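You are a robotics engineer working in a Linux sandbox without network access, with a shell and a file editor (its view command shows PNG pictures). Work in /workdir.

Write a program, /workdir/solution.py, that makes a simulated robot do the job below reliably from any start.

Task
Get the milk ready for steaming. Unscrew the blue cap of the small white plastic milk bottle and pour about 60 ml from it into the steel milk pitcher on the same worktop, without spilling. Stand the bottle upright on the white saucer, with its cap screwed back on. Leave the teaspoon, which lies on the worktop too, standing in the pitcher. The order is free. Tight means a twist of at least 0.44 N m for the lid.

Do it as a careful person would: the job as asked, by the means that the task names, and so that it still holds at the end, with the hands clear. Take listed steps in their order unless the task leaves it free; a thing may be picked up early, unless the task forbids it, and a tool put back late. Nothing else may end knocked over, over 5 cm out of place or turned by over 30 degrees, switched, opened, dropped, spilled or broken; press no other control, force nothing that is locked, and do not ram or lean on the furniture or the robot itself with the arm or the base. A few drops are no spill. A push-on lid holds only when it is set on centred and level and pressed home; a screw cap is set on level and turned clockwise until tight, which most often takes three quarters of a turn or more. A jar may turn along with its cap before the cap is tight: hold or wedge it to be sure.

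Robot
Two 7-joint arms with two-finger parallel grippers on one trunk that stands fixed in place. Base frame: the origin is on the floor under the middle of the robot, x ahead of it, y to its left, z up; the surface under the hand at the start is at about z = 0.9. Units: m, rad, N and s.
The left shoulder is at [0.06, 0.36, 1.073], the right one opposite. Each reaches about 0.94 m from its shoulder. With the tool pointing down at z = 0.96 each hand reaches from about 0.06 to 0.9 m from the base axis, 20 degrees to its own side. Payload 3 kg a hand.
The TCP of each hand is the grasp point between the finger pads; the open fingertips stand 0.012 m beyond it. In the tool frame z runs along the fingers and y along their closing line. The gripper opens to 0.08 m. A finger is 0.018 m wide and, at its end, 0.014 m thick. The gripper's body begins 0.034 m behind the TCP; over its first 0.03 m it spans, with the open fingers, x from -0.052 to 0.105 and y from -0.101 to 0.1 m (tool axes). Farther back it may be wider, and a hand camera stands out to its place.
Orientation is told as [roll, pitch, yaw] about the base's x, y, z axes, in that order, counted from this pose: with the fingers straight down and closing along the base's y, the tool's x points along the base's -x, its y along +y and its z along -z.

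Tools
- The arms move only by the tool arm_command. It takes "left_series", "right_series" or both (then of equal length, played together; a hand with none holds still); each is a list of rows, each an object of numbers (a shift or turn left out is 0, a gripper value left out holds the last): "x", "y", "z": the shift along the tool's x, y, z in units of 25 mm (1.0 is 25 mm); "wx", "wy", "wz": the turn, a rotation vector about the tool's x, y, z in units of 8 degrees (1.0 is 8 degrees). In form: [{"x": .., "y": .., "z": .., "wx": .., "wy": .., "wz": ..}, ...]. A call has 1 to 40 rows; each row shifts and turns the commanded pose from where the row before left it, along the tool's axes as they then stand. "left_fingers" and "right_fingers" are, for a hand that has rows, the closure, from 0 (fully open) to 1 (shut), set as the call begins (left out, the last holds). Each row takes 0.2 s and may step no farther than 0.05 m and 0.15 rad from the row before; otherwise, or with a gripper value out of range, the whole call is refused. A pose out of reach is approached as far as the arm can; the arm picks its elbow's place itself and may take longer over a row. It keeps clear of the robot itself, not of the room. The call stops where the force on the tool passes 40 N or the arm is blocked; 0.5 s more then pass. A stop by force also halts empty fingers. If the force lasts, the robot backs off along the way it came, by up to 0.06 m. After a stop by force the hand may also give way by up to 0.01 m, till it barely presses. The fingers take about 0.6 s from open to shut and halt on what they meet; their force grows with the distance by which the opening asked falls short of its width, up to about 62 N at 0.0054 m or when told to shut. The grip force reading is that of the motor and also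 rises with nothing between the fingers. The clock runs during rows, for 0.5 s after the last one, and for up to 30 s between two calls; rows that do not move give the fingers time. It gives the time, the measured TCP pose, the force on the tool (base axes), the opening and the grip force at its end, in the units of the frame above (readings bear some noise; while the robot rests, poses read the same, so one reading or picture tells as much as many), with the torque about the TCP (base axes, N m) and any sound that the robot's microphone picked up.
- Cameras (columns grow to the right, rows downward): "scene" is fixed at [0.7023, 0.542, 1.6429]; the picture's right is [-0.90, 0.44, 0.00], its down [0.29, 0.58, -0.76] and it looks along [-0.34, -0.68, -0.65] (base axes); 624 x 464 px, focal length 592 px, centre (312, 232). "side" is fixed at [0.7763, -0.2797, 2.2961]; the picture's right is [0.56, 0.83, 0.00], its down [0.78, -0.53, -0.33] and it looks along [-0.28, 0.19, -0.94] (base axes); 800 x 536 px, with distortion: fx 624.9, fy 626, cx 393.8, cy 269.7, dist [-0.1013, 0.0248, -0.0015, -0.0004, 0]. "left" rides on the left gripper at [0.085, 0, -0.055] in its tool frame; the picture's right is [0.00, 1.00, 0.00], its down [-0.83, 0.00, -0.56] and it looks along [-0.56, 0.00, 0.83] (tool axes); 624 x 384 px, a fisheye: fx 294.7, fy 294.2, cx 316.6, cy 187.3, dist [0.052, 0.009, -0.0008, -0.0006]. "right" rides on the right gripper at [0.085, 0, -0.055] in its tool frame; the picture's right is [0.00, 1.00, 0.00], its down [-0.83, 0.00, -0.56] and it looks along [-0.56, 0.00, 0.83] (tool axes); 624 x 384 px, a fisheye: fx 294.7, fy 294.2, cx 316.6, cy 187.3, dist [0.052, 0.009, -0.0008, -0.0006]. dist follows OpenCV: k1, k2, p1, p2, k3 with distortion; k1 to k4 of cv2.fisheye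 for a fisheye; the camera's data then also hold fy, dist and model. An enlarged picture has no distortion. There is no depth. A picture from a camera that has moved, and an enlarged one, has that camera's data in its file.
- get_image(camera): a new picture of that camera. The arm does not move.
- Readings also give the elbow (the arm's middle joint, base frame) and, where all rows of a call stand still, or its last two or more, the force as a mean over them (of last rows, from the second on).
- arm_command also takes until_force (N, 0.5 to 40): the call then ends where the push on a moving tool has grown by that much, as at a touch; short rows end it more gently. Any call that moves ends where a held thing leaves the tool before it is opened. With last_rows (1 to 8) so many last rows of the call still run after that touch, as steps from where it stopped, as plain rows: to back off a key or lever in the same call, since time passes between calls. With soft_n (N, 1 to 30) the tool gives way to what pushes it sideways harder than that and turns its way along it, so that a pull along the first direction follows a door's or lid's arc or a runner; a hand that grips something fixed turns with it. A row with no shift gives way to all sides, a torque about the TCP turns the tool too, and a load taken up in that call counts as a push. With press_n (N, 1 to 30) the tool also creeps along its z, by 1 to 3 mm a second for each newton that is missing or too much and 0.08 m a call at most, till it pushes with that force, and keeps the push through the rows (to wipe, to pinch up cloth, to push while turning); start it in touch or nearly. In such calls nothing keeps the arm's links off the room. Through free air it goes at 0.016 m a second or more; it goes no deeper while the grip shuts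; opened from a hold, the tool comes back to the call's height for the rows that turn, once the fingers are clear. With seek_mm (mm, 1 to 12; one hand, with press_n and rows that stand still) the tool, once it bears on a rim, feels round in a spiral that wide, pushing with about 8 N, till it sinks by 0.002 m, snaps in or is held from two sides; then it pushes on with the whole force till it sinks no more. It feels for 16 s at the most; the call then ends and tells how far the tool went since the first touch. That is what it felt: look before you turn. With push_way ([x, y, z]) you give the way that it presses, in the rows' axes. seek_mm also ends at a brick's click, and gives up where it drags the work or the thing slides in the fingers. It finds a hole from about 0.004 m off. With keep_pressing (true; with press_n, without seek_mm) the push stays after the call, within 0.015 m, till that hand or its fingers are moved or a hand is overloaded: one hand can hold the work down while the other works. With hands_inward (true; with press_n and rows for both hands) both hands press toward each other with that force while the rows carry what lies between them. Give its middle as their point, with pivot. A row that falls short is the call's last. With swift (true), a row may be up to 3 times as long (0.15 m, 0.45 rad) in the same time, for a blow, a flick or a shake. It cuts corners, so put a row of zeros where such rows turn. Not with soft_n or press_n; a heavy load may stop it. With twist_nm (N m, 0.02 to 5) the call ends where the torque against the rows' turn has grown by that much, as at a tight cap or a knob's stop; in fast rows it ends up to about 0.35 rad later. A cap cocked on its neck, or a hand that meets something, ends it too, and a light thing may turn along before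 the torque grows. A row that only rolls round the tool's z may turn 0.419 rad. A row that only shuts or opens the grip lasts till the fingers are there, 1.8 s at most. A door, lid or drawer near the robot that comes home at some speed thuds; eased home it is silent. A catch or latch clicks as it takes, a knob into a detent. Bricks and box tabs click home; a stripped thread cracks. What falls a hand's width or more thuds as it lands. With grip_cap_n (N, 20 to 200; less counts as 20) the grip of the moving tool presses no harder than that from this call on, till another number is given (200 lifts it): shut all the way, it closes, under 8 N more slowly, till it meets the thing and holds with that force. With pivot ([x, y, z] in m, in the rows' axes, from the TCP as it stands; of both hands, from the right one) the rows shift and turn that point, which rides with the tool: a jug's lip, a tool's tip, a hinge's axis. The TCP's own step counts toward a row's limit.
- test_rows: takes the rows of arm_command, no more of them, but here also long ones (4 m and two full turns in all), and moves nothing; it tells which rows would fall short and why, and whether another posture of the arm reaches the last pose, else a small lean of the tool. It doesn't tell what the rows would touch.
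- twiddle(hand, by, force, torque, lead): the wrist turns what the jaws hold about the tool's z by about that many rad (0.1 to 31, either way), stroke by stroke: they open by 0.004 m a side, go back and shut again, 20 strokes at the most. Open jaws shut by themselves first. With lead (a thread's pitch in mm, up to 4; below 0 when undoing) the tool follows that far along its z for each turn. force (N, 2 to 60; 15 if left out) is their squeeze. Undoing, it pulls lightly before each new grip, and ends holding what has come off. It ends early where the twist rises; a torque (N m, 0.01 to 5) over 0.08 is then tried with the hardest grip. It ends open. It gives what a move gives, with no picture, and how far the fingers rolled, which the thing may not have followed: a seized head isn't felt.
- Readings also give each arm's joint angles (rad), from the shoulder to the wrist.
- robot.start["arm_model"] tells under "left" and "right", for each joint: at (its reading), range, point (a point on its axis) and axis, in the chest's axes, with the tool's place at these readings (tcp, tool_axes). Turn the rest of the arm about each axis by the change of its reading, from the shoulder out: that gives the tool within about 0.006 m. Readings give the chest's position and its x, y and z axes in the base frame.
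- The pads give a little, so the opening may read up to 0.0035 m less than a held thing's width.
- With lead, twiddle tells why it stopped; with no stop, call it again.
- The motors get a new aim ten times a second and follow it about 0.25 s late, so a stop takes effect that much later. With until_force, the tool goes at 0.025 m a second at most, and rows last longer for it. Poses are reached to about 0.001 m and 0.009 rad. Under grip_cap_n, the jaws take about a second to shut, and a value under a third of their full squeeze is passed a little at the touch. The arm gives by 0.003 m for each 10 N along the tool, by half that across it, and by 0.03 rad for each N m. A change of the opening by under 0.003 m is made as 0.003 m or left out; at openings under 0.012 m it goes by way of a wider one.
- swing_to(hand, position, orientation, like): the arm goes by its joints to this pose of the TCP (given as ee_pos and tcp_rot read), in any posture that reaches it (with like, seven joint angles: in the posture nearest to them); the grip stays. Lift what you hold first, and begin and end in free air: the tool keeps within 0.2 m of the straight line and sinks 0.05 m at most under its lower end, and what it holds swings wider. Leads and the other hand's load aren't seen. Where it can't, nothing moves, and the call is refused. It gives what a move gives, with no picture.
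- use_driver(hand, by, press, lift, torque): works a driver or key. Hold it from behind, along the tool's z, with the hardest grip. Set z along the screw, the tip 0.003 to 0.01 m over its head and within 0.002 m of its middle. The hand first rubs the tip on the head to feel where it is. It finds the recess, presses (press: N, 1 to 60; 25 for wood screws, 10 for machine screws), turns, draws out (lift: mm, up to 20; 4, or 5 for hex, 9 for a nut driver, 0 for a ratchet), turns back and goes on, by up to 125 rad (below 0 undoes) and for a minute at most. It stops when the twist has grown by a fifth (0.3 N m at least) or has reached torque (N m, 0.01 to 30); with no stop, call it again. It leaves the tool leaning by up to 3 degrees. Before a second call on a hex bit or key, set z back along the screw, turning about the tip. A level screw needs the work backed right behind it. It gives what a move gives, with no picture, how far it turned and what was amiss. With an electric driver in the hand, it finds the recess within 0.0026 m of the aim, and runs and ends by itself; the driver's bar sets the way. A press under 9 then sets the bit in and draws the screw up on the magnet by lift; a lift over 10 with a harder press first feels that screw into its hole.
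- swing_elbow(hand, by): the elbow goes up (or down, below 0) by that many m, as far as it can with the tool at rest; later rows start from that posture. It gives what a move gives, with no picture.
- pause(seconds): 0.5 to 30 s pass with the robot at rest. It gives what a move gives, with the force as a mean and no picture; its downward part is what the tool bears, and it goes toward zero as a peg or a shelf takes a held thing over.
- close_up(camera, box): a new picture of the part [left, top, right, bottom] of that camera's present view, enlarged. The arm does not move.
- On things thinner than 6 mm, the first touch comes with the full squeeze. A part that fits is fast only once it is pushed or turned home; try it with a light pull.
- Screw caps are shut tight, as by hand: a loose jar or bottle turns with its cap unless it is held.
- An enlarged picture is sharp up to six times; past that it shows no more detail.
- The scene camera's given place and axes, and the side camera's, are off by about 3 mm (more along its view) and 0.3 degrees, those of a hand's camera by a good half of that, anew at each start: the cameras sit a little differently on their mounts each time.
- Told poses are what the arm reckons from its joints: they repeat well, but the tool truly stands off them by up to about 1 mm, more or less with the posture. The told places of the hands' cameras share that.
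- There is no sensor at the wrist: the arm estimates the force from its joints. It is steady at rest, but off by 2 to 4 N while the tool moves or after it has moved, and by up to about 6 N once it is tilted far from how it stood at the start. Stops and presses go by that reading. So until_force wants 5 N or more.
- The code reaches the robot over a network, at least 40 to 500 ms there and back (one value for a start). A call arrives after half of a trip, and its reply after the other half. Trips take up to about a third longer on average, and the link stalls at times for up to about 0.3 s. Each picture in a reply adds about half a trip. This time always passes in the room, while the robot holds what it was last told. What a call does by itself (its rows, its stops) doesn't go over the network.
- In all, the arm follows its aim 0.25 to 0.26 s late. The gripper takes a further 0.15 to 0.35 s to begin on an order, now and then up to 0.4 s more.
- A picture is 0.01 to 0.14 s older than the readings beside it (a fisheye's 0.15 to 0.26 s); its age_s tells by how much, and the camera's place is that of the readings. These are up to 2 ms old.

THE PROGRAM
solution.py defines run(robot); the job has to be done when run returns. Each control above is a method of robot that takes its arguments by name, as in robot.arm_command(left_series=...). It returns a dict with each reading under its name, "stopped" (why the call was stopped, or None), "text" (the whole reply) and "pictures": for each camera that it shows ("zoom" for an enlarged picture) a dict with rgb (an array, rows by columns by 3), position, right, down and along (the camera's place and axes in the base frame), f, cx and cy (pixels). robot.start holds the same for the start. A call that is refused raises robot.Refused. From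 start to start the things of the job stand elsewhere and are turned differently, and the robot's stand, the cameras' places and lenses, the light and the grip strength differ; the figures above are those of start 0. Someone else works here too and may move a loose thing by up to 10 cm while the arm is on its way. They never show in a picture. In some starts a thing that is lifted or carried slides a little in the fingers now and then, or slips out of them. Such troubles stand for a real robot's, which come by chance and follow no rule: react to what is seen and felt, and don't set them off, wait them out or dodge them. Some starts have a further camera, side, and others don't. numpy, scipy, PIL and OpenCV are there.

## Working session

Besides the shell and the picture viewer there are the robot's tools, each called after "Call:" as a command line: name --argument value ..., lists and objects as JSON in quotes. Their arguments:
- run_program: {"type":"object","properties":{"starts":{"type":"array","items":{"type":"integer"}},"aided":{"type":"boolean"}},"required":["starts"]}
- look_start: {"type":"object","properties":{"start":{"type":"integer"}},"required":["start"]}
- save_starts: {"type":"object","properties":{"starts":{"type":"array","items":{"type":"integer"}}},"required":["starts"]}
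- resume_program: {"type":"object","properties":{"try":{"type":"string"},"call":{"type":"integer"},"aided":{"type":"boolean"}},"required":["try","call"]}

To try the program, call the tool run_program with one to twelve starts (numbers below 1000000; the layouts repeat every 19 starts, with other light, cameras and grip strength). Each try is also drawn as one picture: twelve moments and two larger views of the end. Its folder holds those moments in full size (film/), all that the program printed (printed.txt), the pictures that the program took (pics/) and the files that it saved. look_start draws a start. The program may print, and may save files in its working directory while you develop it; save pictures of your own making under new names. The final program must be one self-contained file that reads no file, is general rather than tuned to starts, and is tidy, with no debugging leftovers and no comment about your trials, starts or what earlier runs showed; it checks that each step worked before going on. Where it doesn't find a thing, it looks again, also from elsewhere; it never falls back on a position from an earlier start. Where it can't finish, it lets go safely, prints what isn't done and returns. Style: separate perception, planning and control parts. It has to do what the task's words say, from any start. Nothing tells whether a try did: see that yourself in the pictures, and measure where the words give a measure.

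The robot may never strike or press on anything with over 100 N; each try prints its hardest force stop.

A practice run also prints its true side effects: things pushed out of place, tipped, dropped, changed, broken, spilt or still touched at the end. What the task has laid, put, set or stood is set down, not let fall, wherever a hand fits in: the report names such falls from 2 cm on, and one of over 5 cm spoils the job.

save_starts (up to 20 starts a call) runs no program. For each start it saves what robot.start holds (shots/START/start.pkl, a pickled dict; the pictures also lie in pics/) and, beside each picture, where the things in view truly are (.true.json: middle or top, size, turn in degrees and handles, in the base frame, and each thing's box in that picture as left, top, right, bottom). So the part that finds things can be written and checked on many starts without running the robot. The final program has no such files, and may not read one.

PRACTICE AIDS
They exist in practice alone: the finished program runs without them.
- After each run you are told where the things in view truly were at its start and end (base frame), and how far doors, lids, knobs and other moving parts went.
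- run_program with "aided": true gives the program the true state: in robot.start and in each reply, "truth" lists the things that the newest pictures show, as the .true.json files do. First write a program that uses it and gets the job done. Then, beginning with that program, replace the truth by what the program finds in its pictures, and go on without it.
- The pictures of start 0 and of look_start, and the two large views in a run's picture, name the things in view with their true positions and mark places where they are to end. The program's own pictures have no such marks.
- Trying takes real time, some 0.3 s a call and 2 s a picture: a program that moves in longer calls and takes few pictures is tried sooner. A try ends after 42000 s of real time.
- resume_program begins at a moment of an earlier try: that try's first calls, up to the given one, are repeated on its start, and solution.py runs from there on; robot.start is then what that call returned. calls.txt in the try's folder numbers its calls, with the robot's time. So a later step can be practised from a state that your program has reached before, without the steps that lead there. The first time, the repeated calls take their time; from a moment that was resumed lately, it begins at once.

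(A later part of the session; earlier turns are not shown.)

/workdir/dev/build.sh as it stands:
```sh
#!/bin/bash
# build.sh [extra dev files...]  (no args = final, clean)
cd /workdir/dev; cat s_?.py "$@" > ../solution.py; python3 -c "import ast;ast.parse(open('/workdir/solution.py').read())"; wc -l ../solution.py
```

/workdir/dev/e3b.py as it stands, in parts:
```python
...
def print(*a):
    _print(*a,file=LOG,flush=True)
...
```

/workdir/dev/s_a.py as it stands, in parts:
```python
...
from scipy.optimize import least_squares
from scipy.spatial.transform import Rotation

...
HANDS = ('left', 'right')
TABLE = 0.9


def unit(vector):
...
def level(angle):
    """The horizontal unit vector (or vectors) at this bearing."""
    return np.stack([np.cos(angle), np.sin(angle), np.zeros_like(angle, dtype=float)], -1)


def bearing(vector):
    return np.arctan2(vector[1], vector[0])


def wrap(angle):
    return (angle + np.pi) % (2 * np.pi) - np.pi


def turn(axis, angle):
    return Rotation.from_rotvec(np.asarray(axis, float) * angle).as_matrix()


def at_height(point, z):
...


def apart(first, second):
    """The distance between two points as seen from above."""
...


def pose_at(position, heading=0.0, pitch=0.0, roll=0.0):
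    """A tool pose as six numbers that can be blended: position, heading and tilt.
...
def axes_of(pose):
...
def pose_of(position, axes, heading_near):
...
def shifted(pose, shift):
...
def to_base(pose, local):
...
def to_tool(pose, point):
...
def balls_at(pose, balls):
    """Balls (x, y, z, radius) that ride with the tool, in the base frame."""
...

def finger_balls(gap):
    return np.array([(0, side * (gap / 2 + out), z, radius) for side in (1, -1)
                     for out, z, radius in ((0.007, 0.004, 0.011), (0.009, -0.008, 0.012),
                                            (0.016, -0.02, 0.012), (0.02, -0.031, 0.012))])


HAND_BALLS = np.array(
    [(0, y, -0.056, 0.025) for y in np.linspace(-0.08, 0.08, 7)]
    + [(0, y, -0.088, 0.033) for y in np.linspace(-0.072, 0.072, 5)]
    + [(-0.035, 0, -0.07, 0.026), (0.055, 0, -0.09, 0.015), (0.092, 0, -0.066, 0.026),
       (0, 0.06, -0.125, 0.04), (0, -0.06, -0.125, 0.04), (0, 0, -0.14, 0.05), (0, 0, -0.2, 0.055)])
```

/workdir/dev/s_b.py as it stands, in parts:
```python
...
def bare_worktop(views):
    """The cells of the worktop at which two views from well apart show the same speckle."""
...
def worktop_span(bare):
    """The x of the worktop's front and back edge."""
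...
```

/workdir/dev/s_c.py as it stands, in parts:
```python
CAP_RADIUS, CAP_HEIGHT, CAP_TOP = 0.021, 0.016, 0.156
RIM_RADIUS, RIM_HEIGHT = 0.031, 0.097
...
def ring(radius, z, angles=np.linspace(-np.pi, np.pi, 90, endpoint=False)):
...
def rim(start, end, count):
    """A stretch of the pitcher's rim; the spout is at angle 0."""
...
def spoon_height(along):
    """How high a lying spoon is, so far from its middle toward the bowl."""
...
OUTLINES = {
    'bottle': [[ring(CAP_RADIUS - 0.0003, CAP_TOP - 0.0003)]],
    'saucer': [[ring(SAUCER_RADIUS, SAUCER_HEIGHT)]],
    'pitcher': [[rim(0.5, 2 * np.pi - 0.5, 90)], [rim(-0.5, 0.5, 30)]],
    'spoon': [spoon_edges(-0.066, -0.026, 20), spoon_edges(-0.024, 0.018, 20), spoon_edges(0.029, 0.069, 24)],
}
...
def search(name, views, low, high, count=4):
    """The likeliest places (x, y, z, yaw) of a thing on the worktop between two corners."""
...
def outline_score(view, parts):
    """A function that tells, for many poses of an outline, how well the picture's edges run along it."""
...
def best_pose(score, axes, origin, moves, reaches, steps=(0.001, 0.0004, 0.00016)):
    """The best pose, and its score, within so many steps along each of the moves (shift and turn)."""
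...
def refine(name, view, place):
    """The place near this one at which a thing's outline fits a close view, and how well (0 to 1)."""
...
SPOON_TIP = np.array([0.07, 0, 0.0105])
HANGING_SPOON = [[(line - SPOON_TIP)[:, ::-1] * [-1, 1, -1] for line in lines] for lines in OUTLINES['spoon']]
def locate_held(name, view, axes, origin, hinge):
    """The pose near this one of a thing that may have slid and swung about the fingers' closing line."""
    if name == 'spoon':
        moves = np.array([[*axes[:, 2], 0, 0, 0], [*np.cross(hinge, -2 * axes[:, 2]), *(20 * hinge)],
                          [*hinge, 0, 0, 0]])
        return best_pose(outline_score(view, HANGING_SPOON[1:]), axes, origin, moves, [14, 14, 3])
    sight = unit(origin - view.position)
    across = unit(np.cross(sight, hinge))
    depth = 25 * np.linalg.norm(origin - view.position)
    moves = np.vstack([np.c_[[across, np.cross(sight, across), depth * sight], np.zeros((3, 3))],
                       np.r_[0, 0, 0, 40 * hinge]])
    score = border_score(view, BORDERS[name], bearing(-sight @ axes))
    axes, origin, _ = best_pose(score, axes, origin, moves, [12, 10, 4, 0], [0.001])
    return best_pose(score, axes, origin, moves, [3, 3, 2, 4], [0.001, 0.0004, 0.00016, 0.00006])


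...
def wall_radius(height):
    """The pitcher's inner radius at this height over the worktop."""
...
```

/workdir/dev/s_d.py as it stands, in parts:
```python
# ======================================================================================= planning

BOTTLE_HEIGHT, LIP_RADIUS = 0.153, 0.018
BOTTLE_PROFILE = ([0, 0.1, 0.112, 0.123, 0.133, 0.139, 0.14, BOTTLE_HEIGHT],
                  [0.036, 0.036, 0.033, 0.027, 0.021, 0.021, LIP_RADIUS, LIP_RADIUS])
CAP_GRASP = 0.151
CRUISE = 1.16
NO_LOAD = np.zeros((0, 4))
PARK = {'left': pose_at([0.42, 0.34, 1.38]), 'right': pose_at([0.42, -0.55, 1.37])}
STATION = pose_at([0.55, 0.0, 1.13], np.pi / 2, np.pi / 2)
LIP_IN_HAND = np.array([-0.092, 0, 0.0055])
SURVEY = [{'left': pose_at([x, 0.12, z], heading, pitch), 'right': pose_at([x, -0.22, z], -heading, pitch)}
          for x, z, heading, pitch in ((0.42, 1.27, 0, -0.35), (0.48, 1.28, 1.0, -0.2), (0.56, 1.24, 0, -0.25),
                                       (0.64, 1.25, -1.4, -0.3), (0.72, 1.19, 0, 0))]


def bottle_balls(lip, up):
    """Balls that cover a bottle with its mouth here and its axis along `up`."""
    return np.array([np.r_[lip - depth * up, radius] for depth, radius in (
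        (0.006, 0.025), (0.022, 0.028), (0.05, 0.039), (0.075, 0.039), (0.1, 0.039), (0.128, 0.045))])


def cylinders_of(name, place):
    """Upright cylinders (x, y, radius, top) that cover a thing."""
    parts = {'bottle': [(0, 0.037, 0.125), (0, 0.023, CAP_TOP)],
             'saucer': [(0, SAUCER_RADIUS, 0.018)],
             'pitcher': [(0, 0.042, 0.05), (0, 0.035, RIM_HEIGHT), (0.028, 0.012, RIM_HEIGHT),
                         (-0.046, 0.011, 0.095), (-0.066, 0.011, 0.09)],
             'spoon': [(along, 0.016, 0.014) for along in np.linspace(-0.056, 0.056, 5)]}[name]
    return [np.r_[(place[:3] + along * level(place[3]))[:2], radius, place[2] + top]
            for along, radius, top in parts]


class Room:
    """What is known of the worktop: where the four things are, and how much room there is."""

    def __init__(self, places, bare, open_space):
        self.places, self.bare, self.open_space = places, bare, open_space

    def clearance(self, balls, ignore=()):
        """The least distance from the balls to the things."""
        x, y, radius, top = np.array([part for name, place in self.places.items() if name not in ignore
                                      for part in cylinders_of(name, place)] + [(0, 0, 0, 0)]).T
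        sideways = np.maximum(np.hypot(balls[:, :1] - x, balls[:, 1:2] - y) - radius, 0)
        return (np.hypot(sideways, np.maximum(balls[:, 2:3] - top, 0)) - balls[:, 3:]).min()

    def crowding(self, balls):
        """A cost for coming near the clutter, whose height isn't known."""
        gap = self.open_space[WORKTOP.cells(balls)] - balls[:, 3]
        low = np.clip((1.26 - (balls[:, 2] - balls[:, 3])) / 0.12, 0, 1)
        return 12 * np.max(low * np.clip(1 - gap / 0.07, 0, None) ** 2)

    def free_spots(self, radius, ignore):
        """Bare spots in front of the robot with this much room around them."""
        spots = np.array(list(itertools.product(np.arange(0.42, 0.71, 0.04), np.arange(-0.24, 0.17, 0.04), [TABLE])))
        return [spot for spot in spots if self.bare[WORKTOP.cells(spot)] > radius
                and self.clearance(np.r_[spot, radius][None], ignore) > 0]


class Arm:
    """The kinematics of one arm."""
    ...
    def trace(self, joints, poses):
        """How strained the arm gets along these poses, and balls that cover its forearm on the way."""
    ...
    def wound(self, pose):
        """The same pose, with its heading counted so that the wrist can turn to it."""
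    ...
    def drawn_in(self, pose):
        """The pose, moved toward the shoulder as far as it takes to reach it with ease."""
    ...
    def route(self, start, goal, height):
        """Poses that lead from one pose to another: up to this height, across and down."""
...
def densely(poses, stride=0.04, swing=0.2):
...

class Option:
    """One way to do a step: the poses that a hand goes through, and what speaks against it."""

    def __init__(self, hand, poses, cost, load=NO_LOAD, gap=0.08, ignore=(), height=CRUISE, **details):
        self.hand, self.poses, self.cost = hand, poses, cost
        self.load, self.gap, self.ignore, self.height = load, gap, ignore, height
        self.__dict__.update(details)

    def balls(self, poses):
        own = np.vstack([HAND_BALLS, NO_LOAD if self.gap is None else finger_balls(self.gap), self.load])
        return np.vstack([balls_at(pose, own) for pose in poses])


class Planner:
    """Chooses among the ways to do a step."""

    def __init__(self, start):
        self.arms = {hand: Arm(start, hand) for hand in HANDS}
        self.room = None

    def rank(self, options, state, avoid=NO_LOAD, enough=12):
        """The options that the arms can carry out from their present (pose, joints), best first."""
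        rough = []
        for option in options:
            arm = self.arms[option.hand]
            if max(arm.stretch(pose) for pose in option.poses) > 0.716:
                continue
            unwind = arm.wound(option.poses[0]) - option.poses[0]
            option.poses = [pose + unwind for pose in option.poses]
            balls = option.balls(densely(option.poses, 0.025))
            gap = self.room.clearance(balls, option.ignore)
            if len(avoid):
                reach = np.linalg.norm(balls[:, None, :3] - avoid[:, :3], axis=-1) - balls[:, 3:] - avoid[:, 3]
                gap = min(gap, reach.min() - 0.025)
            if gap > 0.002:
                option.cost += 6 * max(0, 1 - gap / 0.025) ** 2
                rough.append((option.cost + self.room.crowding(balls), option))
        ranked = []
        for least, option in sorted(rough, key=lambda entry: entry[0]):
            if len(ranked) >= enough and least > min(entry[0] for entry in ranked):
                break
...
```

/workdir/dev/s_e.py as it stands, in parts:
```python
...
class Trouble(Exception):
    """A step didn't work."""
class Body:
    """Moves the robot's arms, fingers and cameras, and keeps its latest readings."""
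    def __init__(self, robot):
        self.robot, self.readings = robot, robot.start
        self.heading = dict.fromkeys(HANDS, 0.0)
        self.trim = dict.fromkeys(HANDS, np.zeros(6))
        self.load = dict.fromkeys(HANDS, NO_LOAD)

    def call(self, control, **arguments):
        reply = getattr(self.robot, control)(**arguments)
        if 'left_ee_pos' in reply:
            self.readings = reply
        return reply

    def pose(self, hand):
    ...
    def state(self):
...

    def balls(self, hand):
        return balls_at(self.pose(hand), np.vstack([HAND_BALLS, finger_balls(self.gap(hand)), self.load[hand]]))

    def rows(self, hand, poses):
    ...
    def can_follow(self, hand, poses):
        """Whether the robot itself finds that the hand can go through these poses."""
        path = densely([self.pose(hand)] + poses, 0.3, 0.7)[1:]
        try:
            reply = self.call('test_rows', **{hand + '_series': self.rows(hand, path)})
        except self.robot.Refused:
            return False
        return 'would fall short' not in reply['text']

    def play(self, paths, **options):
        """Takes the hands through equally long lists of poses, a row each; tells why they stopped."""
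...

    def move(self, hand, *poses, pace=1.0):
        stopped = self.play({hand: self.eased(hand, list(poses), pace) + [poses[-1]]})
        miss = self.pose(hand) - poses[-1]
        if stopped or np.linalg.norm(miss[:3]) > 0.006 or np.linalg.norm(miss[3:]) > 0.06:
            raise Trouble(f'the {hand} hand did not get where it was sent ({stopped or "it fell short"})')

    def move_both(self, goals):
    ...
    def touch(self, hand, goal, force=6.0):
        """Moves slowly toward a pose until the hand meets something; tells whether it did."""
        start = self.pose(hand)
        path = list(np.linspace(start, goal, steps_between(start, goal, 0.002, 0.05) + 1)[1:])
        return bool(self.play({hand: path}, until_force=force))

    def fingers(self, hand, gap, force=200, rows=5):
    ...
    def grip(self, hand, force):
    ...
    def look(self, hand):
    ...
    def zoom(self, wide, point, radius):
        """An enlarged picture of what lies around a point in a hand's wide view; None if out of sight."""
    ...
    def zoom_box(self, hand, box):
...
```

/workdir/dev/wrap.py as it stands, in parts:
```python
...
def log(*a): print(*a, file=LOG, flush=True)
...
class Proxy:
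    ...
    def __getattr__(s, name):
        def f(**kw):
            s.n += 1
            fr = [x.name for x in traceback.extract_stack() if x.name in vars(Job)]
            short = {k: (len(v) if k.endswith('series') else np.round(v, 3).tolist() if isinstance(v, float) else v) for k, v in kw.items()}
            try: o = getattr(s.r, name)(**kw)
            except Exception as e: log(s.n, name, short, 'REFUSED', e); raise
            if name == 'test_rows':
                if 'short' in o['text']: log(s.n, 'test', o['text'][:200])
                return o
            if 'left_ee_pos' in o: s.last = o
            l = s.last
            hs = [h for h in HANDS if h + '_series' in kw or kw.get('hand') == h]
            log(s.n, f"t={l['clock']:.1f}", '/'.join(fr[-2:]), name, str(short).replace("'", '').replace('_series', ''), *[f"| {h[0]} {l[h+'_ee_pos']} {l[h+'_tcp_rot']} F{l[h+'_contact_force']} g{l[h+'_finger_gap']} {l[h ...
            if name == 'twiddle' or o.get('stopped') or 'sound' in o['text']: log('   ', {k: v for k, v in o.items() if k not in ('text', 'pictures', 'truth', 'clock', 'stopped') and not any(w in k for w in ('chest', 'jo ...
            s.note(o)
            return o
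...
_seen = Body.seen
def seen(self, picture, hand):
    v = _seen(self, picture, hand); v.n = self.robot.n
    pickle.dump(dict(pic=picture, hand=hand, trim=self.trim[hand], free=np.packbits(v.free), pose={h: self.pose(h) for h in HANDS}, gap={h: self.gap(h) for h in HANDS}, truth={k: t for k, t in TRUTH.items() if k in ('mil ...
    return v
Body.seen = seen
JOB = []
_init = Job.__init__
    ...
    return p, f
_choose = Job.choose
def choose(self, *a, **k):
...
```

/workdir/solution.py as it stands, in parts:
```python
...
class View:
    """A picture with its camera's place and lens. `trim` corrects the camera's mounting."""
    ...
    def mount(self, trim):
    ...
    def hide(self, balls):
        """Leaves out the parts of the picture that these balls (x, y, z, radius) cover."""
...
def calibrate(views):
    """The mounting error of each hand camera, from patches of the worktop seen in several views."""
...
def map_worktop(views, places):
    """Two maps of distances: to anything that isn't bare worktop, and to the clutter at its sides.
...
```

```bash
cd /workdir/dev; python3 - <<'E'
s=open('s_d.py').read()
a=s.index('def cylinders_of'); b=s.index('class Option')
middle=s[a:b]
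head='''# ======================================================================================= planning

BOTTLE_HEIGHT, LIP_RADIUS = 0.153, 0.018
BOTTLE_PROFILE = ([0, 0.1, 0.112, 0.123, 0.133, 0.139, 0.14, BOTTLE_HEIGHT],
                  [0.036, 0.036, 0.033, 0.027, 0.021, 0.021, LIP_RADIUS, LIP_RADIUS])
CAP_GRASP, SAUCER_FLOOR, PITCHER_FLOOR = 0.151, 0.008, 0.005
CRUISE, CARRY = 1.16, 1.19
NO_LOAD = np.zeros((0, 4))
PARK = {'left': pose_at([0.42, 0.34, 1.38]), 'right': pose_at([0.42, -0.55, 1.37])}
# Where the bottle's lip is while both hands work on it, and the right hand's pose for that.
MEETING = np.array([0.52, 0.0455, 1.242])
STATION = pose_at(MEETING - [0, 0.0055, 0.092], np.pi / 2, np.pi / 2)
SURVEY = [{'left': pose_at([x, 0.12, z], heading, pitch), 'right': pose_at([x, -0.22, z], -heading, pitch)}
          for x, z, heading, pitch in ((0.42, 1.27, 0, -0.35), (0.48, 1.28, 1.0, -0.2), (0.56, 1.24, 0, -0.25),
                                       (0.64, 1.25, -1.4, -0.3), (0.72, 1.19, 0, 0))]
BOTTLE_BALLS = [(-0.006, 0.025), (-0.022, 0.028), (-0.05, 0.039), (-0.075, 0.039), (-0.1, 0.039), (-0.128, 0.045)]
LOAD_BALLS = {'bottle': BOTTLE_BALLS, 'body': BOTTLE_BALLS, 'cap': [(-0.008, 0.024)],
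              'spoon': [(0.013, 0.015), (0.03, 0.015), (0.05, 0.007), (0.065, 0.007), (0.08, 0.007)]}


class Hold:
    """How a hand holds the bottle (by its cap), the bottle's body, the cap or the spoon.

    Each has its z axis up when it is upright, and its origin at the cap's top, the bottle's lip or
    the spoon's tip."""

    def __init__(self, name, pose, axes, origin):
        self.name, self.axes, self.origin = name, axes_of(pose).T @ axes, to_tool(pose, origin)
        self.balls = np.array([np.r_[self.origin + z * self.axes[:, 2], radius] for z, radius in LOAD_BALLS[name]])

    def place(self, pose):
        """The thing's axes and origin with the hand at this pose."""
        return axes_of(pose) @ self.axes, to_base(pose, self.origin)

    def pose_for(self, origin, heading, tilt=0.0):
        """The hand's pose that puts the thing there, with its top tilted toward the heading."""
        axes = turn(Z, heading) @ turn(Y, tilt) @ self.axes.T
        return pose_of(origin - axes @ self.origin, axes, heading)


'''
tail='''class Option:
    """One way to do a step: the poses that a hand goes through, and what speaks against it."""

    def __init__(self, hand, poses, cost, load=NO_LOAD, gap=0.08, ignore=(), height=CRUISE, **details):
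        self.hand, self.poses, self.cost = hand, poses, cost
        self.load, self.gap, self.ignore, self.height = load, gap, ignore, height
        self.__dict__.update(details)

    def balls(self, poses):
        own = np.vstack([HAND_BALLS, NO_LOAD if self.gap is None else finger_balls(self.gap), self.load])
        return np.vstack([balls_at(pose, own) for pose in poses])

    def follow(self, before, after):
        """Carries the poses along with a thing that has moved from one place to another."""
        swing = wrap(after[3] - before[3])
        self.poses = [np.r_[after[:3] + turn(Z, swing) @ (pose[:3] - before[:3]), pose[3] + swing, pose[4:]]
                      for pose in self.poses]


def least_gap(first, second):
    return (cdist(first[:, :3], second[:, :3]) - first[:, 3:] - second[:, 3]).min()


class Planner:
    """Lists the ways to do each step, and ranks them."""

    def __init__(self, start):
        self.arms = {hand: Arm(start, hand) for hand in HANDS}
        self.room = None

    def rank(self, options, state, avoid, enough=12):
        """The options that the arms can carry out from their present (pose, joints), best first.

        `avoid` holds, for each hand, the balls that it has to keep clear of."""
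        rough = []
        for option in options:
            arm = self.arms[option.hand]
            if max(arm.stretch(pose) for pose in option.poses) > 0.716:
                continue
            unwind = arm.wound(option.poses[0]) - option.poses[0]
            option.poses = [pose + unwind for pose in option.poses]
            balls = option.balls(densely(option.poses, 0.025))
            gap = min(self.room.clearance(balls, option.ignore), least_gap(balls, avoid[option.hand]) - 0.025)
            if gap > 0.002:
                option.cost += 6 * max(0, 1 - gap / 0.025) ** 2
                rough.append((option.cost + self.room.crowding(balls), option))
        ranked = []
        for least, option in sorted(rough, key=lambda entry: entry[0]):
            if len(ranked) >= enough and least > min(entry[0] for entry in ranked):
                break
            arm, (pose, joints) = self.arms[option.hand], state[option.hand]
            option.route = arm.route(pose, option.poses[0], option.height)
            path = densely([pose] + option.route + option.poses[1:])[1:]
            traced = arm.trace(joints, path)
            if traced is not None:
                strain, balls = traced[0], np.vstack([option.balls(path), traced[1]])
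                if least_gap(balls, avoid[option.hand]) > 0.01:
                    ranked.append((max(least, option.cost + self.room.crowding(balls)) + strain, option))
        return [option for _, option in sorted(ranked, key=lambda entry: entry[0])]

    def facing(self, hand, point):
        return bearing(point[:3] - self.arms[hand].shoulder)

    def viewpoints(self, hand, name, load, attempt):
        """Poses from which a hand looks down at a thing, from elsewhere at each attempt."""
        place, height = self.room.places[name], 1.2 + 0.07 * (attempt // 3)
        back, aside = ((0, 0), (0.03, 0.1), (0.03, -0.1), (0.12, 0), (-0.06, -0.1), (-0.06, 0.1))[attempt]
        for swing in np.radians([0, 30, -30, 60, -60]):
            heading = self.facing(hand, place) + swing
            position = at_height(place, height) + aside * level(heading + np.pi / 2) - back * level(heading)
            yield Option(hand, [self.arms[hand].drawn_in(pose_at(position, heading))], abs(swing), load,
                         ignore=list(self.room.places), height=height)

    def lookouts(self, hand, toward, sides):
        """Poses from which a hand sees the milk meet the pitcher's wall, to the sides of a bearing."""
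        pitcher = self.room.places['pitcher']
        for side, slope, reach in itertools.product(np.radians(np.arange(-sides, sides + 1, 15)), np.radians([52, 60]),
                                                    (0.27, 0.32)):
            way = level(toward + side)
            eye = pitcher[:3] + 0.07 * Z + reach * (np.cos(slope) * way + np.sin(slope) * Z)
            pose = pose_at(np.zeros(3), bearing(-way), np.radians(68) - slope)
            spout = max(0, 1 - abs(wrap(bearing(-way) - pitcher[3])) / 1.0)
            cost = abs(abs(side) - 1.1) + spout + 4 * slope + 5 * reach
            yield Option(hand, [shifted(pose, eye - to_base(pose, CAMERA))], cost, gap=2 * CAP_RADIUS, height=1.28)

    # ---- the bottle, by its cap

    def cap_pitch(self, hand, *places):
        """The least pitch of the hand with which it reaches the cap at all these places, or None."""
        for pitch in 0, 0.25, 0.5:
            poses = [pose_at(at_height(place, place[2] + CAP_GRASP + 0.03), self.facing(hand, place), pitch)
                     for place in places]
            if max(self.arms[hand].stretch(pose) for pose in poses) < 0.707:
                return pitch
        return None

    def cap_grasps(self, hand, onward):
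        bottle = self.room.places['bottle']
        pitch = self.cap_pitch(hand, bottle, *onward) or 0
        for swing in np.radians([0, 25, -25, 50, -50, 80, -80]):
            grasp = pose_at(bottle[:3] + CAP_GRASP * Z, self.facing(hand, bottle) + swing, pitch)
            hover = self.arms[hand].drawn_in(shifted(grasp, 0.09 * Z))
            yield Option(hand, [hover, shifted(grasp, 0.03 * Z), grasp], abs(swing), ignore=['bottle'])

    def settings(self, hand, hold, spots):
        """Ways to put what a hand holds down on one of the (spot, cost)."""
        height, tilt = {'bottle': (CAP_TOP, 0), 'cap': (CAP_HEIGHT, 0), 'spoon': (SPOON_TIP[2], np.pi / 2)}[hold.name]
        for (spot, cost), swing in itertools.product(spots, np.radians([0, 30, -30, 60, -60])):
            heading = self.facing(hand, spot) + swing
            end = hold.pose_for(spot + height * Z - SPOON_TIP[0] * np.sin(tilt) * level(heading), heading, tilt)
            hover = self.arms[hand].drawn_in(shifted(end, 0.06 * Z))
            yield Option(hand, [hover, shifted(end, 0.02 * Z), end], cost + abs(swing), hold.balls, 2 * CAP_RADIUS,
                         ['saucer'] * bool(spot[2] > TABLE), CARRY, place=np.r_[spot, heading + np.pi])

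    def relay_spots(self, radius, goal):
        """Roomy spots that both hands reach, the nearer to a goal the better."""
        spots = [(spot, 8 * apart(spot, goal) + 20 * max(0, 0.14 - self.room.clearance(np.r_[spot, 0][None])))
                 for spot in self.room.free_spots(radius)
                 if all(self.cap_pitch(hand, spot) == 0 for hand in HANDS)]
        return sorted(spots, key=lambda entry: entry[1])[:12]

    # ---- pouring

    def pour_pose(self, hold, heading, tilt):
        """The pose that tilts the bottle so far, with its lip as low over the pitcher as is safe."""
        pitcher = self.room.places['pitcher']
        ahead, _, up = (turn(Z, heading) @ turn(Y, tilt)).T
        mouth = pitcher[:3] + RIM_HEIGHT * Z - 0.013 * level(heading) - LIP_RADIUS * ahead
        walls = [ring(wall_radius(z) + 0.001, z) for z in np.arange(0.03, RIM_HEIGHT, 0.005)]
        handle = [(-x, y, 0.094) for x in np.arange(0.03, 0.078, 0.004) for y in (-0.008, 0, 0.008)]
        surface = pitcher[:3] + np.vstack(walls + [rim(-np.pi, np.pi, 120), handle]) @ turn(Z, pitcher[3]).T
        for rise in np.arange(0.016, 0.2, 0.001):
            way = surface - mouth - rise * Z
            height = way @ up + BOTTLE_HEIGHT
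            radial = np.linalg.norm(np.cross(way, up), axis=1) - np.interp(height, *BOTTLE_PROFILE)
            beyond = np.maximum(-height, height - BOTTLE_HEIGHT)
            if np.hypot(np.maximum(radial, 0), np.maximum(beyond, 0)).min() > 0.006:
                break
        return hold.pose_for(mouth + rise * Z, heading, tilt), rise

    def pours(self, hold):
        pitcher = self.room.places['pitcher']
        for swing in np.radians(np.arange(10, 121, 10)):
            heading = self.facing('right', pitcher) + swing
            poses, rises = zip(*[self.pour_pose(hold, heading, tilt) for tilt in np.radians([20, 40, 60, 85])])
            entry = hold.pose_for(at_height(hold.place(poses[0])[1], MEETING[2] - 0.02), heading, 0.15)
            stretch = max(self.arms['right'].stretch(pose) for pose in poses)
            cost = abs(swing - 1.0) + 200 * rises[2] + 20 * max(0, stretch - 0.55)
            yield Option('right', [entry, *poses], cost, gap=0.072, ignore=['spoon'], height=entry[2], heading=heading)

    # ---- the spoon

    def spoon_grasps(self, for_standing):
        """Pinches of the handle. For standing the spoon, the hand leans well back over its end."""
        spoon = self.room.places['spoon']
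        if for_standing:
            ways = itertools.product([-0.032], [np.pi], np.radians([-35, -42, -28]), [0],
                                     np.radians([0, 15, -15, 30, -30]))
        else:
            ways = itertools.product([-0.02, -0.005, 0.01], [0, np.pi], np.radians([0, 15, -15, 30, -30]),
                                     np.radians([0, 10, -10, 20, -20]), np.radians([0, 20, -20, 40, -40]))
        for hand, (along, flip, pitch, roll, skew) in itertools.product(HANDS, list(ways)):
            gap = 0.022 + 0.03 * abs(np.tan(skew))
            grasp = pose_at(np.zeros(3), spoon[3] + flip + skew, pitch, roll)
            corners = itertools.product((-0.009, 0.009), (-gap / 2 - 0.014, gap / 2 + 0.014), [0.012])
            lift = 0.001 - to_base(grasp, np.array(list(corners)))[:, 2].min()
            pinch = to_base(grasp, np.array([0.009 * np.sign(pitch), 0, 0.012]))
            if pinch[2] + lift > spoon_height(along) - 0.002:
                continue
            middle = spoon[:3] + along * level(spoon[3])
            grasp = shifted(grasp, middle - at_height(pinch, -lift))
            if (balls_at(grasp, HAND_BALLS) @ [0, 0, 1, -1]).min() < TABLE + 0.002:
                continue
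            tip = middle + (SPOON_TIP[0] - along) * level(spoon[3] + skew) + SPOON_TIP[2] * Z
            hold = Hold('spoon', grasp, turn(Z, spoon[3] + skew + np.pi) @ turn(Y, np.pi / 2), tip)
            hover = self.arms[hand].drawn_in(shifted(grasp, 0.14 * Z))
            cost = 3 * abs(skew) + 4 * abs(roll) + 2 * abs(pitch + 0.61 * for_standing) + 10 * abs(along + 0.005)
            yield Option(hand, [hover, shifted(grasp, 0.025 * Z), grasp], cost, gap=gap, ignore=['spoon'], hold=hold)

    def spoon_standings(self, hand, hold):
        """Ways to stand the held spoon on the pitcher's floor, leaning a little."""
        pitcher = self.room.places['pitcher']
        for swing in np.radians(np.arange(-180, 180, 20)):
            heading = self.facing(hand, pitcher) + swing
            end = hold.pose_for(pitcher[:3] + PITCHER_FLOOR * Z - 0.02 * level(heading), heading, np.radians(9))
            up = hold.place(end)[0][:, 2]
            yield Option(hand, [shifted(end, 0.125 * up), shifted(end, 0.015 * up), end], 0.3 * abs(swing),
                         gap=None, height=1.21, heading=heading)


def bottle_capacity(tilt):
    """The ml that stay in the bottle at this tilt."""
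    heights = np.linspace(0, BOTTLE_HEIGHT, 200)
    radius = np.interp(heights, *BOTTLE_PROFILE) - 0.001
    cut = np.clip(((heights - BOTTLE_HEIGHT) / np.tan(tilt) + radius[-1]) / radius, -1, 1)
    return np.mean(radius ** 2 * (np.arccos(cut) - cut * np.sqrt(1 - cut ** 2))) * BOTTLE_HEIGHT * 1e6

'''
middle=middle.replace('''    def free_spots(self, radius, ignore):''','''    def free_spots(self, radius):''').replace("self.clearance(np.r_[spot, radius][None], ignore) > 0","self.clearance(np.r_[spot, radius][None]) > 0")
middle=middle.replace('"""What is known of the worktop: where the four things are, and how much room there is."""','"""What is known of the worktop: where the things on it are, and how much room there is."""')
open('s_d.py','w').write(head+middle+tail)
s=open('s_a.py').read()
s=s.replace("from scipy.spatial.transform","from scipy.spatial.distance import cdist\nfrom scipy.spatial.transform").replace("TABLE = 0.9\n","TABLE = 0.9\nCAMERA = np.array([0.085, 0, -0.055])\n")
s=s.replace('''def finger_balls''','''def other(hand):
    return HANDS[hand == 'left']


def finger_balls''')
open('s_a.py','w').write(s)
s=open('s_e.py').read()
s=s.replace("self.load = dict.fromkeys(HANDS, NO_LOAD)","self.hold = dict.fromkeys(HANDS)")
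s=s.replace('''        reply = getattr(self.robot, control)(**arguments)
''','''        try:
            reply = getattr(self.robot, control)(**arguments)
        except self.robot.Refused as refusal:
            raise Trouble(f'the robot refused a call ({refusal})') from refusal
''')
s=s.replace('''    def balls(self, hand):
        return balls_at(self.pose(hand), np.vstack([HAND_BALLS, finger_balls(self.gap(hand)), self.load[hand]]))
''','''    def holds(self, hand):
        return self.hold[hand] and self.hold[hand].name

    def load(self, hand):
        return self.hold[hand].balls if self.hold[hand] else NO_LOAD

    def balls(self, hand):
        return balls_at(self.pose(hand), np.vstack([HAND_BALLS, finger_balls(self.gap(hand)), self.load(hand)]))
''')
s=s.replace("        except self.robot.Refused:\n            return False","        except Trouble:\n            return False")
s=s.replace('''    def seen(self, picture, hand):
        view = View(picture, hand, self.trim[hand])
        own = np.vstack([HAND_BALLS[:7], finger_balls(self.gap(hand)), self.load[hand]])
        other = HANDS[hand == 'left']
        return view.hide(np.vstack([balls_at(self.pose(hand), own), self.balls(other)]))
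''','''    def twiddle(self, hand, **arguments):
        before = self.readings[hand + '_joint angles'][6]
        reply = self.call('twiddle', hand=hand, **arguments)
        self.heading[hand] += (reply[hand + '_joint angles'][6] - before) * (1 if hand == 'left' else -1)
        return reply

    def seen(self, picture, hand):
        own = np.vstack([HAND_BALLS[:7], finger_balls(self.gap(hand)), self.load(hand)])
        hidden = np.vstack([balls_at(self.pose(hand), own), self.balls(other(hand))])
        return View(picture, hand, self.trim[hand]).hide(hidden)
''')
s=s.replace('''        """Moves slowly toward a pose until the hand meets something; tells whether it did."""''','''        """Moves slowly toward a pose until the hand meets something; tells whether it did."""''')
open('s_e.py','w').write(s)
E
cat > s_f.py <<'E'
# ============================================================================================ job

LOOK_RADIUS = {'bottle': 0.05, 'pitcher': 0.07, 'saucer': 0.085, 'spoon': 0.095}
GOOD_FIT = {'bottle': 0.45, 'pitcher': 0.42, 'saucer': 0.4, 'spoon': 0.38}
HELD_FIT = 0.4
# For each hold: the opening of the fingers at which it is sound, and the force of the grip.
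GRIPS = {'bottle': ((0.036, 0.046), 60), 'cap': ((0.036, 0.046), 60), 'body': ((0.058, 0.074), 50),
         'spoon': ((0.0015, 0.012), 60)}
TARGET_ML = 60


class Job:
    """The steps of the job. Each takes up the work from wherever a trouble has left it."""

    def __init__(self, robot):
        self.body, self.planner = Body(robot), Planner(robot.start)
        self.places = {}

    # ---- looking

    def survey(self, names=tuple(OUTLINES)):
        """Looks over the whole worktop with both hands."""
        body, wides, zooms = self.body, [], []
        body.move_both({hand: pose_at([body.pose(hand)[0], SURVEY[0][hand][1], 1.31]) for hand in HANDS})
        for stop in SURVEY:
            body.move_both(stop)
            for hand in HANDS:
                wides.append(body.look(hand))
                if not stop[hand][3]:
                    zooms.append(body.zoom_box(hand, (160, 0, 472, 300)))
        views, bare = wides + zooms, bare_worktop(wides)
        body.trim = calibrate(wides)
        for view in views:
            view.mount(body.trim[view.camera])
        front, back = worktop_span(bare)
        for name in names:
            fits = [max((refine(name, view, guess) for view in views), key=lambda found: found[1])
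                    for guess in search(name, views, (front + 0.03, -0.45), (back - 0.05, 0.36), 3)]
            self.places[name] = max(fits, key=lambda found: min(found[1], GOOD_FIT[name]))[0]
        self.planner.room = Room(self.places, *map_worktop(bare, self.places.values()))

    def spot(self, name, hand):
        """Finds a thing near its last place in a hand's present view; tells how far it is from there."""
        wide, last = self.body.look(hand), self.places[name]
        for guesses in (lambda: [last], lambda: search(name, [wide], last - 0.14, last + 0.14, 3)):
            for guess in guesses():
                close = self.body.zoom(wide, guess[:3] + OUTLINES[name][0][0][0, 2] * Z, LOOK_RADIUS[name])
                place, fit = refine(name, close, guess) if close else (None, 0)
                if fit > GOOD_FIT[name]:
                    self.places[name] = place
                    return apart(place, last) + 0.06 * abs(wrap(place[3] - last[3]))
        return None

    def find(self, name, hand):
        """Looks for a thing from one side after another, and at last over the whole worktop."""
        for attempt in range(6):
            option = self.choose(self.planner.viewpoints(hand, name, self.body.load(hand), attempt), needed=False)
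            if option:
                self.go(option)
                if self.spot(name, hand) is not None:
                    return
        if not any(self.body.hold.values()):
            self.survey([name])
        raise Trouble(f'the {name} was not where it had been')

    def measure(self, hand, eye):
        """Sees with a hand's camera how a held thing lies in the fingers; tells whether it could."""
        body = self.body
        hold, pose = body.hold[hand], body.pose(hand)
        axes, origin = hold.place(pose)
        middle, radius = (origin + 0.04 * axes[:, 2], 0.065) if hold.name == 'spoon' else (origin - 0.008 * Z, 0.04)
        view = body.zoom(body.look(eye), middle, radius)
        axes, origin, fit = locate_held(hold.name, view, axes, origin, axes_of(pose)[:, 1]) if view else (0, 0, 0)
        if fit > HELD_FIT:
            body.hold[hand] = Hold(hold.name, pose, axes, origin)
        return fit > HELD_FIT

    # ---- getting about

    def choose(self, options, avoid=NO_LOAD, needed=True):
        avoid = {hand: np.vstack([avoid, self.body.balls(other(hand))]) for hand in HANDS}
        for option in self.planner.rank(options, self.body.state(), avoid)[:12]:
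            if self.body.can_follow(option.hand, option.route + option.poses[1:]):
                return option
        if needed:
            raise Trouble('no clear way was found')
        return None

    def go(self, option):
        self.body.move(option.hand, *option.route)

    def travel(self, hand, goal, height):
        start = self.body.pose(hand)
        if np.abs(start - goal).max() > 0.01:
            self.body.move(hand, *self.planner.arms[hand].route(start, goal, height))

    def park(self, *hands):
        for hand in hands:
            self.travel(hand, PARK[hand], 1.28)

    def still_there(self, name, option):
        """Looks whether the thing that an option aims at is in its place, and trims the option to it."""
        before = self.places[name]
        change = self.spot(name, option.hand)
        if change is not None and change < 0.012:
            option.follow(before, np.r_[self.places[name][:3], self.places[name][3] if name == 'spoon' else before[3]])
        return change

    def approach(self, name, options):
        """Takes a hand along the best option to its last pose but one, with an eye on the thing."""
        for _ in range(5):
            option = self.choose(options())
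            self.go(option)
            change = self.still_there(name, option)
            if change is not None and change < 0.012:
                if not self.body.hold[option.hand]:
                    self.body.fingers(option.hand, option.gap)
                self.body.move(option.hand, option.poses[1], pace=0.7)
                change = self.still_there(name, option) or 0
                if change < 0.012:
                    return option
                self.body.move(option.hand, option.poses[0], pace=0.7)
            elif change is None:
                self.find(name, option.hand)
        raise Trouble(f'the {name} does not stay in place')

    def take(self, hand, hold):
        """Shuts a hand, and makes sure that it has the thing."""
        (least, most), force = GRIPS[hold.name]
        if not least < self.body.grip(hand, force) < most:
            self.body.fingers(hand, min(most + 0.03, 0.08))
            raise Trouble(f'the {hand} hand did not get hold of the {hold.name}')
        self.body.hold[hand] = hold

    def put_down(self, option):
        """Ends a setting: lowers the held thing till it stands, lets go and draws the hand away."""
        body, hand, name = self.body, option.hand, self.body.holds(option.hand)
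        body.move(hand, shifted(option.poses[2], 0.008 * Z), pace=0.6)
        if not body.touch(hand, shifted(option.poses[2], -0.012 * Z), 7.0):
            raise Trouble(f'the {name} met nothing to stand on')
        body.hold[hand] = None
        if name in OUTLINES:
            self.places[name] = option.place * [1, 1, 1, name == 'spoon']
        body.fingers(hand, 0.022 if name == 'spoon' else 0.08)
        body.move(hand, shifted(body.pose(hand), 0.035 * Z), shifted(option.poses[0], 0.03 * Z), pace=0.7)

    def put_aside(self, hand, goal):
        """Puts what a hand holds down where either hand can take it to the goal."""
        hold = self.body.hold[hand]
        spots = self.planner.relay_spots(0.1 if hold.name == 'spoon' else 0.07, goal)
        option = self.choose(self.planner.settings(hand, hold, spots))
        self.go(option)
        self.body.move(hand, option.poses[1], pace=0.7)
        self.put_down(option)

    # ---- the bottle

    def lift_bottle(self, hand, *onward):
        """Takes the bottle by its cap, such that the hand also reaches the places that follow."""
        body = self.body
        self.park(other(hand))
        option = self.approach('bottle', lambda: self.planner.cap_grasps(hand, onward))
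        if body.touch(hand, option.poses[2], 8.0):
            raise Trouble(f'the {hand} hand met something on its way down to the cap')
        pose = body.pose(hand)
        self.take(hand, Hold('bottle', pose, turn(Z, pose[3]), self.places['bottle'][:3] + CAP_TOP * Z))
        body.move(hand, shifted(pose, 0.03 * Z), pace=0.5)
        del self.places['bottle']
        self.measure(hand, hand)

    def hand_over(self):
        """Gives the bottle that hangs in the left hand to the right one, which takes it by its body."""
        body, top = self.body, MEETING + (CAP_TOP - BOTTLE_HEIGHT) * Z
        self.park('right')
        self.travel('left', body.hold['left'].pose_for(top, -np.pi / 2), top[2])
        self.measure('left', 'left')
        body.move('left', body.hold['left'].pose_for(top, -np.pi / 2))
        body.fingers('right', 0.08, rows=1)
        body.move('right', shifted(STATION, [0, -0.16, 0.05]), shifted(STATION, -0.09 * Y))
        body.move('right', STATION, pace=0.5)
        self.take('right', Hold('body', body.pose('right'), turn(Z, np.pi / 2), MEETING))

    def hand_back(self):
        """Lets the left hand take the bottle by its top, and the right hand go of it."""
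        body = self.body
        self.grip_top(CAP_TOP)
        body.hold['right'] = None
        body.fingers('right', 0.08)
        body.move('right', shifted(body.pose('right'), -0.09 * Y), pace=0.6)
        body.move('right', shifted(STATION, [0, -0.16, 0.05]), PARK['right'])

    def grip_top(self, height):
        """Centres the open left hand on the top of the bottle that the right hand holds, and shuts it."""
        body = self.body
        body.fingers('left', 0.07)
        lip = body.hold['right'].place(body.pose('right'))[1]
        top = lip + (height - BOTTLE_HEIGHT) * Z
        body.move('left', pose_at(top + (CAP_GRASP - CAP_TOP) * Z, -np.pi / 2))
        self.take('left', Hold('bottle', body.pose('left'), turn(Z, -np.pi / 2), top))
        self.measure('left', 'left')

    def unscrew(self):
        body = self.body
        for _ in range(2):
            if 'come off' in body.twiddle('left', by=-12.0, force=40, torque=2.0, lead=-3)['text']:
                pose = body.pose('left')
                body.hold['left'] = Hold('cap', pose, turn(Z, pose[3]), pose[:3] + (CAP_TOP - CAP_GRASP) * Z)
                body.grip('left', GRIPS['cap'][1])
                body.move('left', shifted(pose, 0.03 * Z), pace=0.4)
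                return
        raise Trouble('the cap did not come off')

    def view_mouth(self):
        """Holds the open bottle upright under the left hand, and sees how it and the cap are held."""
        body = self.body
        self.travel('right', body.hold['right'].pose_for(MEETING, np.pi / 2), STATION[2] - 0.02)
        for aside in (0.02, 0), (0.02, 0.015), (0.01, -0.015):
            self.travel('left', pose_at(MEETING + [*aside, 0.09]), MEETING[2] + 0.08)
            if self.measure('right', 'left') and self.measure('left', 'left'):
                return
        raise Trouble('the mouth of the bottle or the cap is not to be seen')

    def open_bottle(self):
        body = self.body
        if body.holds('right') != 'body':
            if not any(body.hold.values()) and self.planner.cap_pitch('left', self.places['bottle']) != 0:
                self.lift_bottle('right')
            if body.hold['right']:
                self.put_aside('right', MEETING)
            if not body.hold['left']:
                self.lift_bottle('left')
            self.hand_over()
        if body.holds('left') != 'cap':
            self.unscrew()
        self.view_mouth()

    def screw_cap_on(self):
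        body = self.body
        self.view_mouth()
        self.view_mouth()
        lip = body.hold['right'].place(body.pose('right'))[1]
        seat = body.hold['left'].pose_for(lip + 0.006 * Z, 0)
        body.move('left', shifted(seat, 0.04 * Z), shifted(seat, 0.016 * Z), pace=0.6)
        body.touch('left', shifted(seat, -0.008 * Z), 6.0)
        if body.pose('left')[2] > seat[2] + 0.004:
            body.play({'left': [body.pose('left')] * 5}, press_n=8, seek_mm=4)
        body.look('left')
        body.hold['left'] = None
        reply = body.twiddle('left', by=14.0, force=30, torque=0.65, lead=3)
        if 'rose to the torque' not in reply['text']:
            raise Trouble('the cap did not get tight')

    def close_bottle(self):
        if self.body.holds('left') == 'cap':
            self.screw_cap_on()
        if self.body.holds('right') == 'body':
            self.hand_back()

    def stand_bottle(self):
        body, saucer = self.body, self.places['saucer']
        hand = 'left' if self.planner.cap_pitch('left', saucer) == 0 else 'right'
        if body.hold[other(hand)]:
            self.put_aside(other(hand), saucer)
        if not body.hold[hand]:
            self.lift_bottle(hand, saucer)

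        def options():
            self.measure(hand, hand)
            return self.planner.settings(hand, body.hold[hand], [(self.places['saucer'][:3] + SAUCER_FLOOR * Z, 0)])

        self.put_down(self.approach('saucer', options))
        if self.spot('bottle', hand) is None or apart(self.places['bottle'], self.places['saucer']) > 0.015:
            raise Trouble('the bottle does not stand on the saucer')

    # ---- pouring

    def pour(self):
        body, planner = self.body, self.planner
        if body.holds('left') != 'cap':
            raise Trouble('the bottle is not open')
        self.park('left')
        pour = self.choose(planner.pours(body.hold['right']))
        self.go(pour)
        pour.load = body.load('right')
        self.go(self.choose(planner.lookouts('left', pour.heading, 105), pour.balls(pour.poses)))
        change = self.spot('pitcher', 'left')
        if change is None or change > 0.015:
            raise Trouble('the pitcher was not where it had been')
        body.move('right', planner.pour_pose(body.hold['right'], pour.heading, np.radians(20))[0], pace=0.5)
        self.measure('right', 'left')
        self.spot('pitcher', 'left')
        self.fill(pour.heading)
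        body.move('right', pour.poses[0], pace=0.5)
        self.park('left')

    def fill(self, heading):
        pass

    # ---- the spoon

    def lift_spoon(self, for_standing):
        body = self.body
        option = self.approach('spoon', lambda: self.planner.spoon_grasps(for_standing))
        hand = option.hand
        body.move(hand, shifted(option.poses[2], 0.006 * Z), pace=0.7)
        if body.touch(hand, shifted(option.poses[2], -0.005 * Z), 5.0):
            body.move(hand, shifted(body.pose(hand), 0.0007 * Z))
        self.take(hand, option.hold)
        body.move(hand, shifted(body.pose(hand), 0.025 * Z), pace=0.5)
        body.move(hand, option.poses[0])
        del self.places['spoon']
        self.measure(hand, hand)
        return hand

    def stand_spoon(self):
        body, planner = self.body, self.planner
        self.park(*HANDS)
        if not self.choose(planner.spoon_grasps(True), needed=False):
            self.put_aside(self.lift_spoon(False), [0.55, 0])
        hand = self.lift_spoon(True)
        self.park(other(hand))
        self.find('pitcher', hand)
        option = self.choose(planner.spoon_standings(hand, body.hold[hand]))
        self.go(option)
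        self.measure(hand, hand)
        body.move(hand, option.poses[1], pace=0.5)
        body.touch(hand, 1.8 * option.poses[2] - 0.8 * option.poses[1], 5.0)
        body.look(hand)
        body.hold[hand] = None
        body.fingers(hand, 0.014)
        back = shifted(body.pose(hand), -0.04 * axes_of(body.pose(hand))[:, 2])
        body.move(hand, back, shifted(back, 0.12 * Z), pace=0.6)
        body.fingers(hand, 0.08, rows=1)
        self.find('pitcher', hand)
        view = body.zoom(body.look(hand), self.places['pitcher'][:3] + RIM_HEIGHT * Z, 0.05)
        if handle_contrast(view, self.places['pitcher']) < 0.25:
            raise Trouble('the spoon does not show in the pitcher')


def run(robot):
    job = Job(robot)
    try:
        job.survey()
        job.open_bottle()
        job.pour()
        job.close_bottle()
        job.stand_bottle()
        job.stand_spoon()
        job.park(*HANDS)
    except Trouble as trouble:
        print('Not done:', trouble)
E
python3 - <<'E'
s=open('/workdir/dev/s_c.py').read()
s=s.replace('''        return best_pose(outline_score(view, HANGING_SPOON[1:]), axes''','''        view.free[:] = 1
        return best_pose(outline_score(view, HANGING_SPOON[1:]), axes''')
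open('/workdir/dev/s_c.py','w').write(s)
s=open('/workdir/dev/s_e.py').read()
s=s.replace('''    def move(self, hand, *poses, pace=1.0):
''','''    def move(self, hand, *poses, pace=1.0):
        pace *= {'body': 0.55, 'bottle': 0.7, 'spoon': 0.8}.get(self.holds(hand), 1)
''')
open('/workdir/dev/s_e.py','w').write(s)
s=open('/workdir/dev/wrap.py').read()
s=s.replace("""g{l[h+'_finger_gap']} {l[h+'_gripper_force']}" for h in hs]""","""g{l[h+'_finger_gap']} {l[h+'_gripper_force']} el{np.round(l[h+'_elbow'],2).tolist()}" for h in hs]""")
s=s.replace("places=dict(JOB[0].places))","places=dict(JOB[0].places), hold={h: k and (k.name, k.axes, k.origin) for h, k in self.hold.items()})")
s=s.replace("_choose = Job.choose",'''_held = locate_held
def locate_held(name, view, axes, origin, hinge):
    a, o, f = _held(name, view, axes, origin, hinge)
    log('   held', name, 'shift', ((o - origin) * 1e3).round(1), 'swing', round(np.degrees(Rotation.from_matrix(a @ axes.T).as_rotvec() @ hinge), 1), 'at', o, 'fit', round(f, 2)); return a, o, f
_hc = handle_contrast
def handle_contrast(*a):
    c = _hc(*a); log('   contrast', c); return c
_trouble = Trouble.__init__
def trouble(self, *a): _trouble(self, *a); log('   TROUBLE', *a)
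Trouble.__init__ = trouble
_choose = Job.choose''')
open('/workdir/dev/wrap.py','w').write(s)
E
./build.sh wrap.py; python3 -m pyflakes ../solution.py 2>&1 | head
```

```text
1454 ../solution.py
python3.13: No module named pyflakes
```

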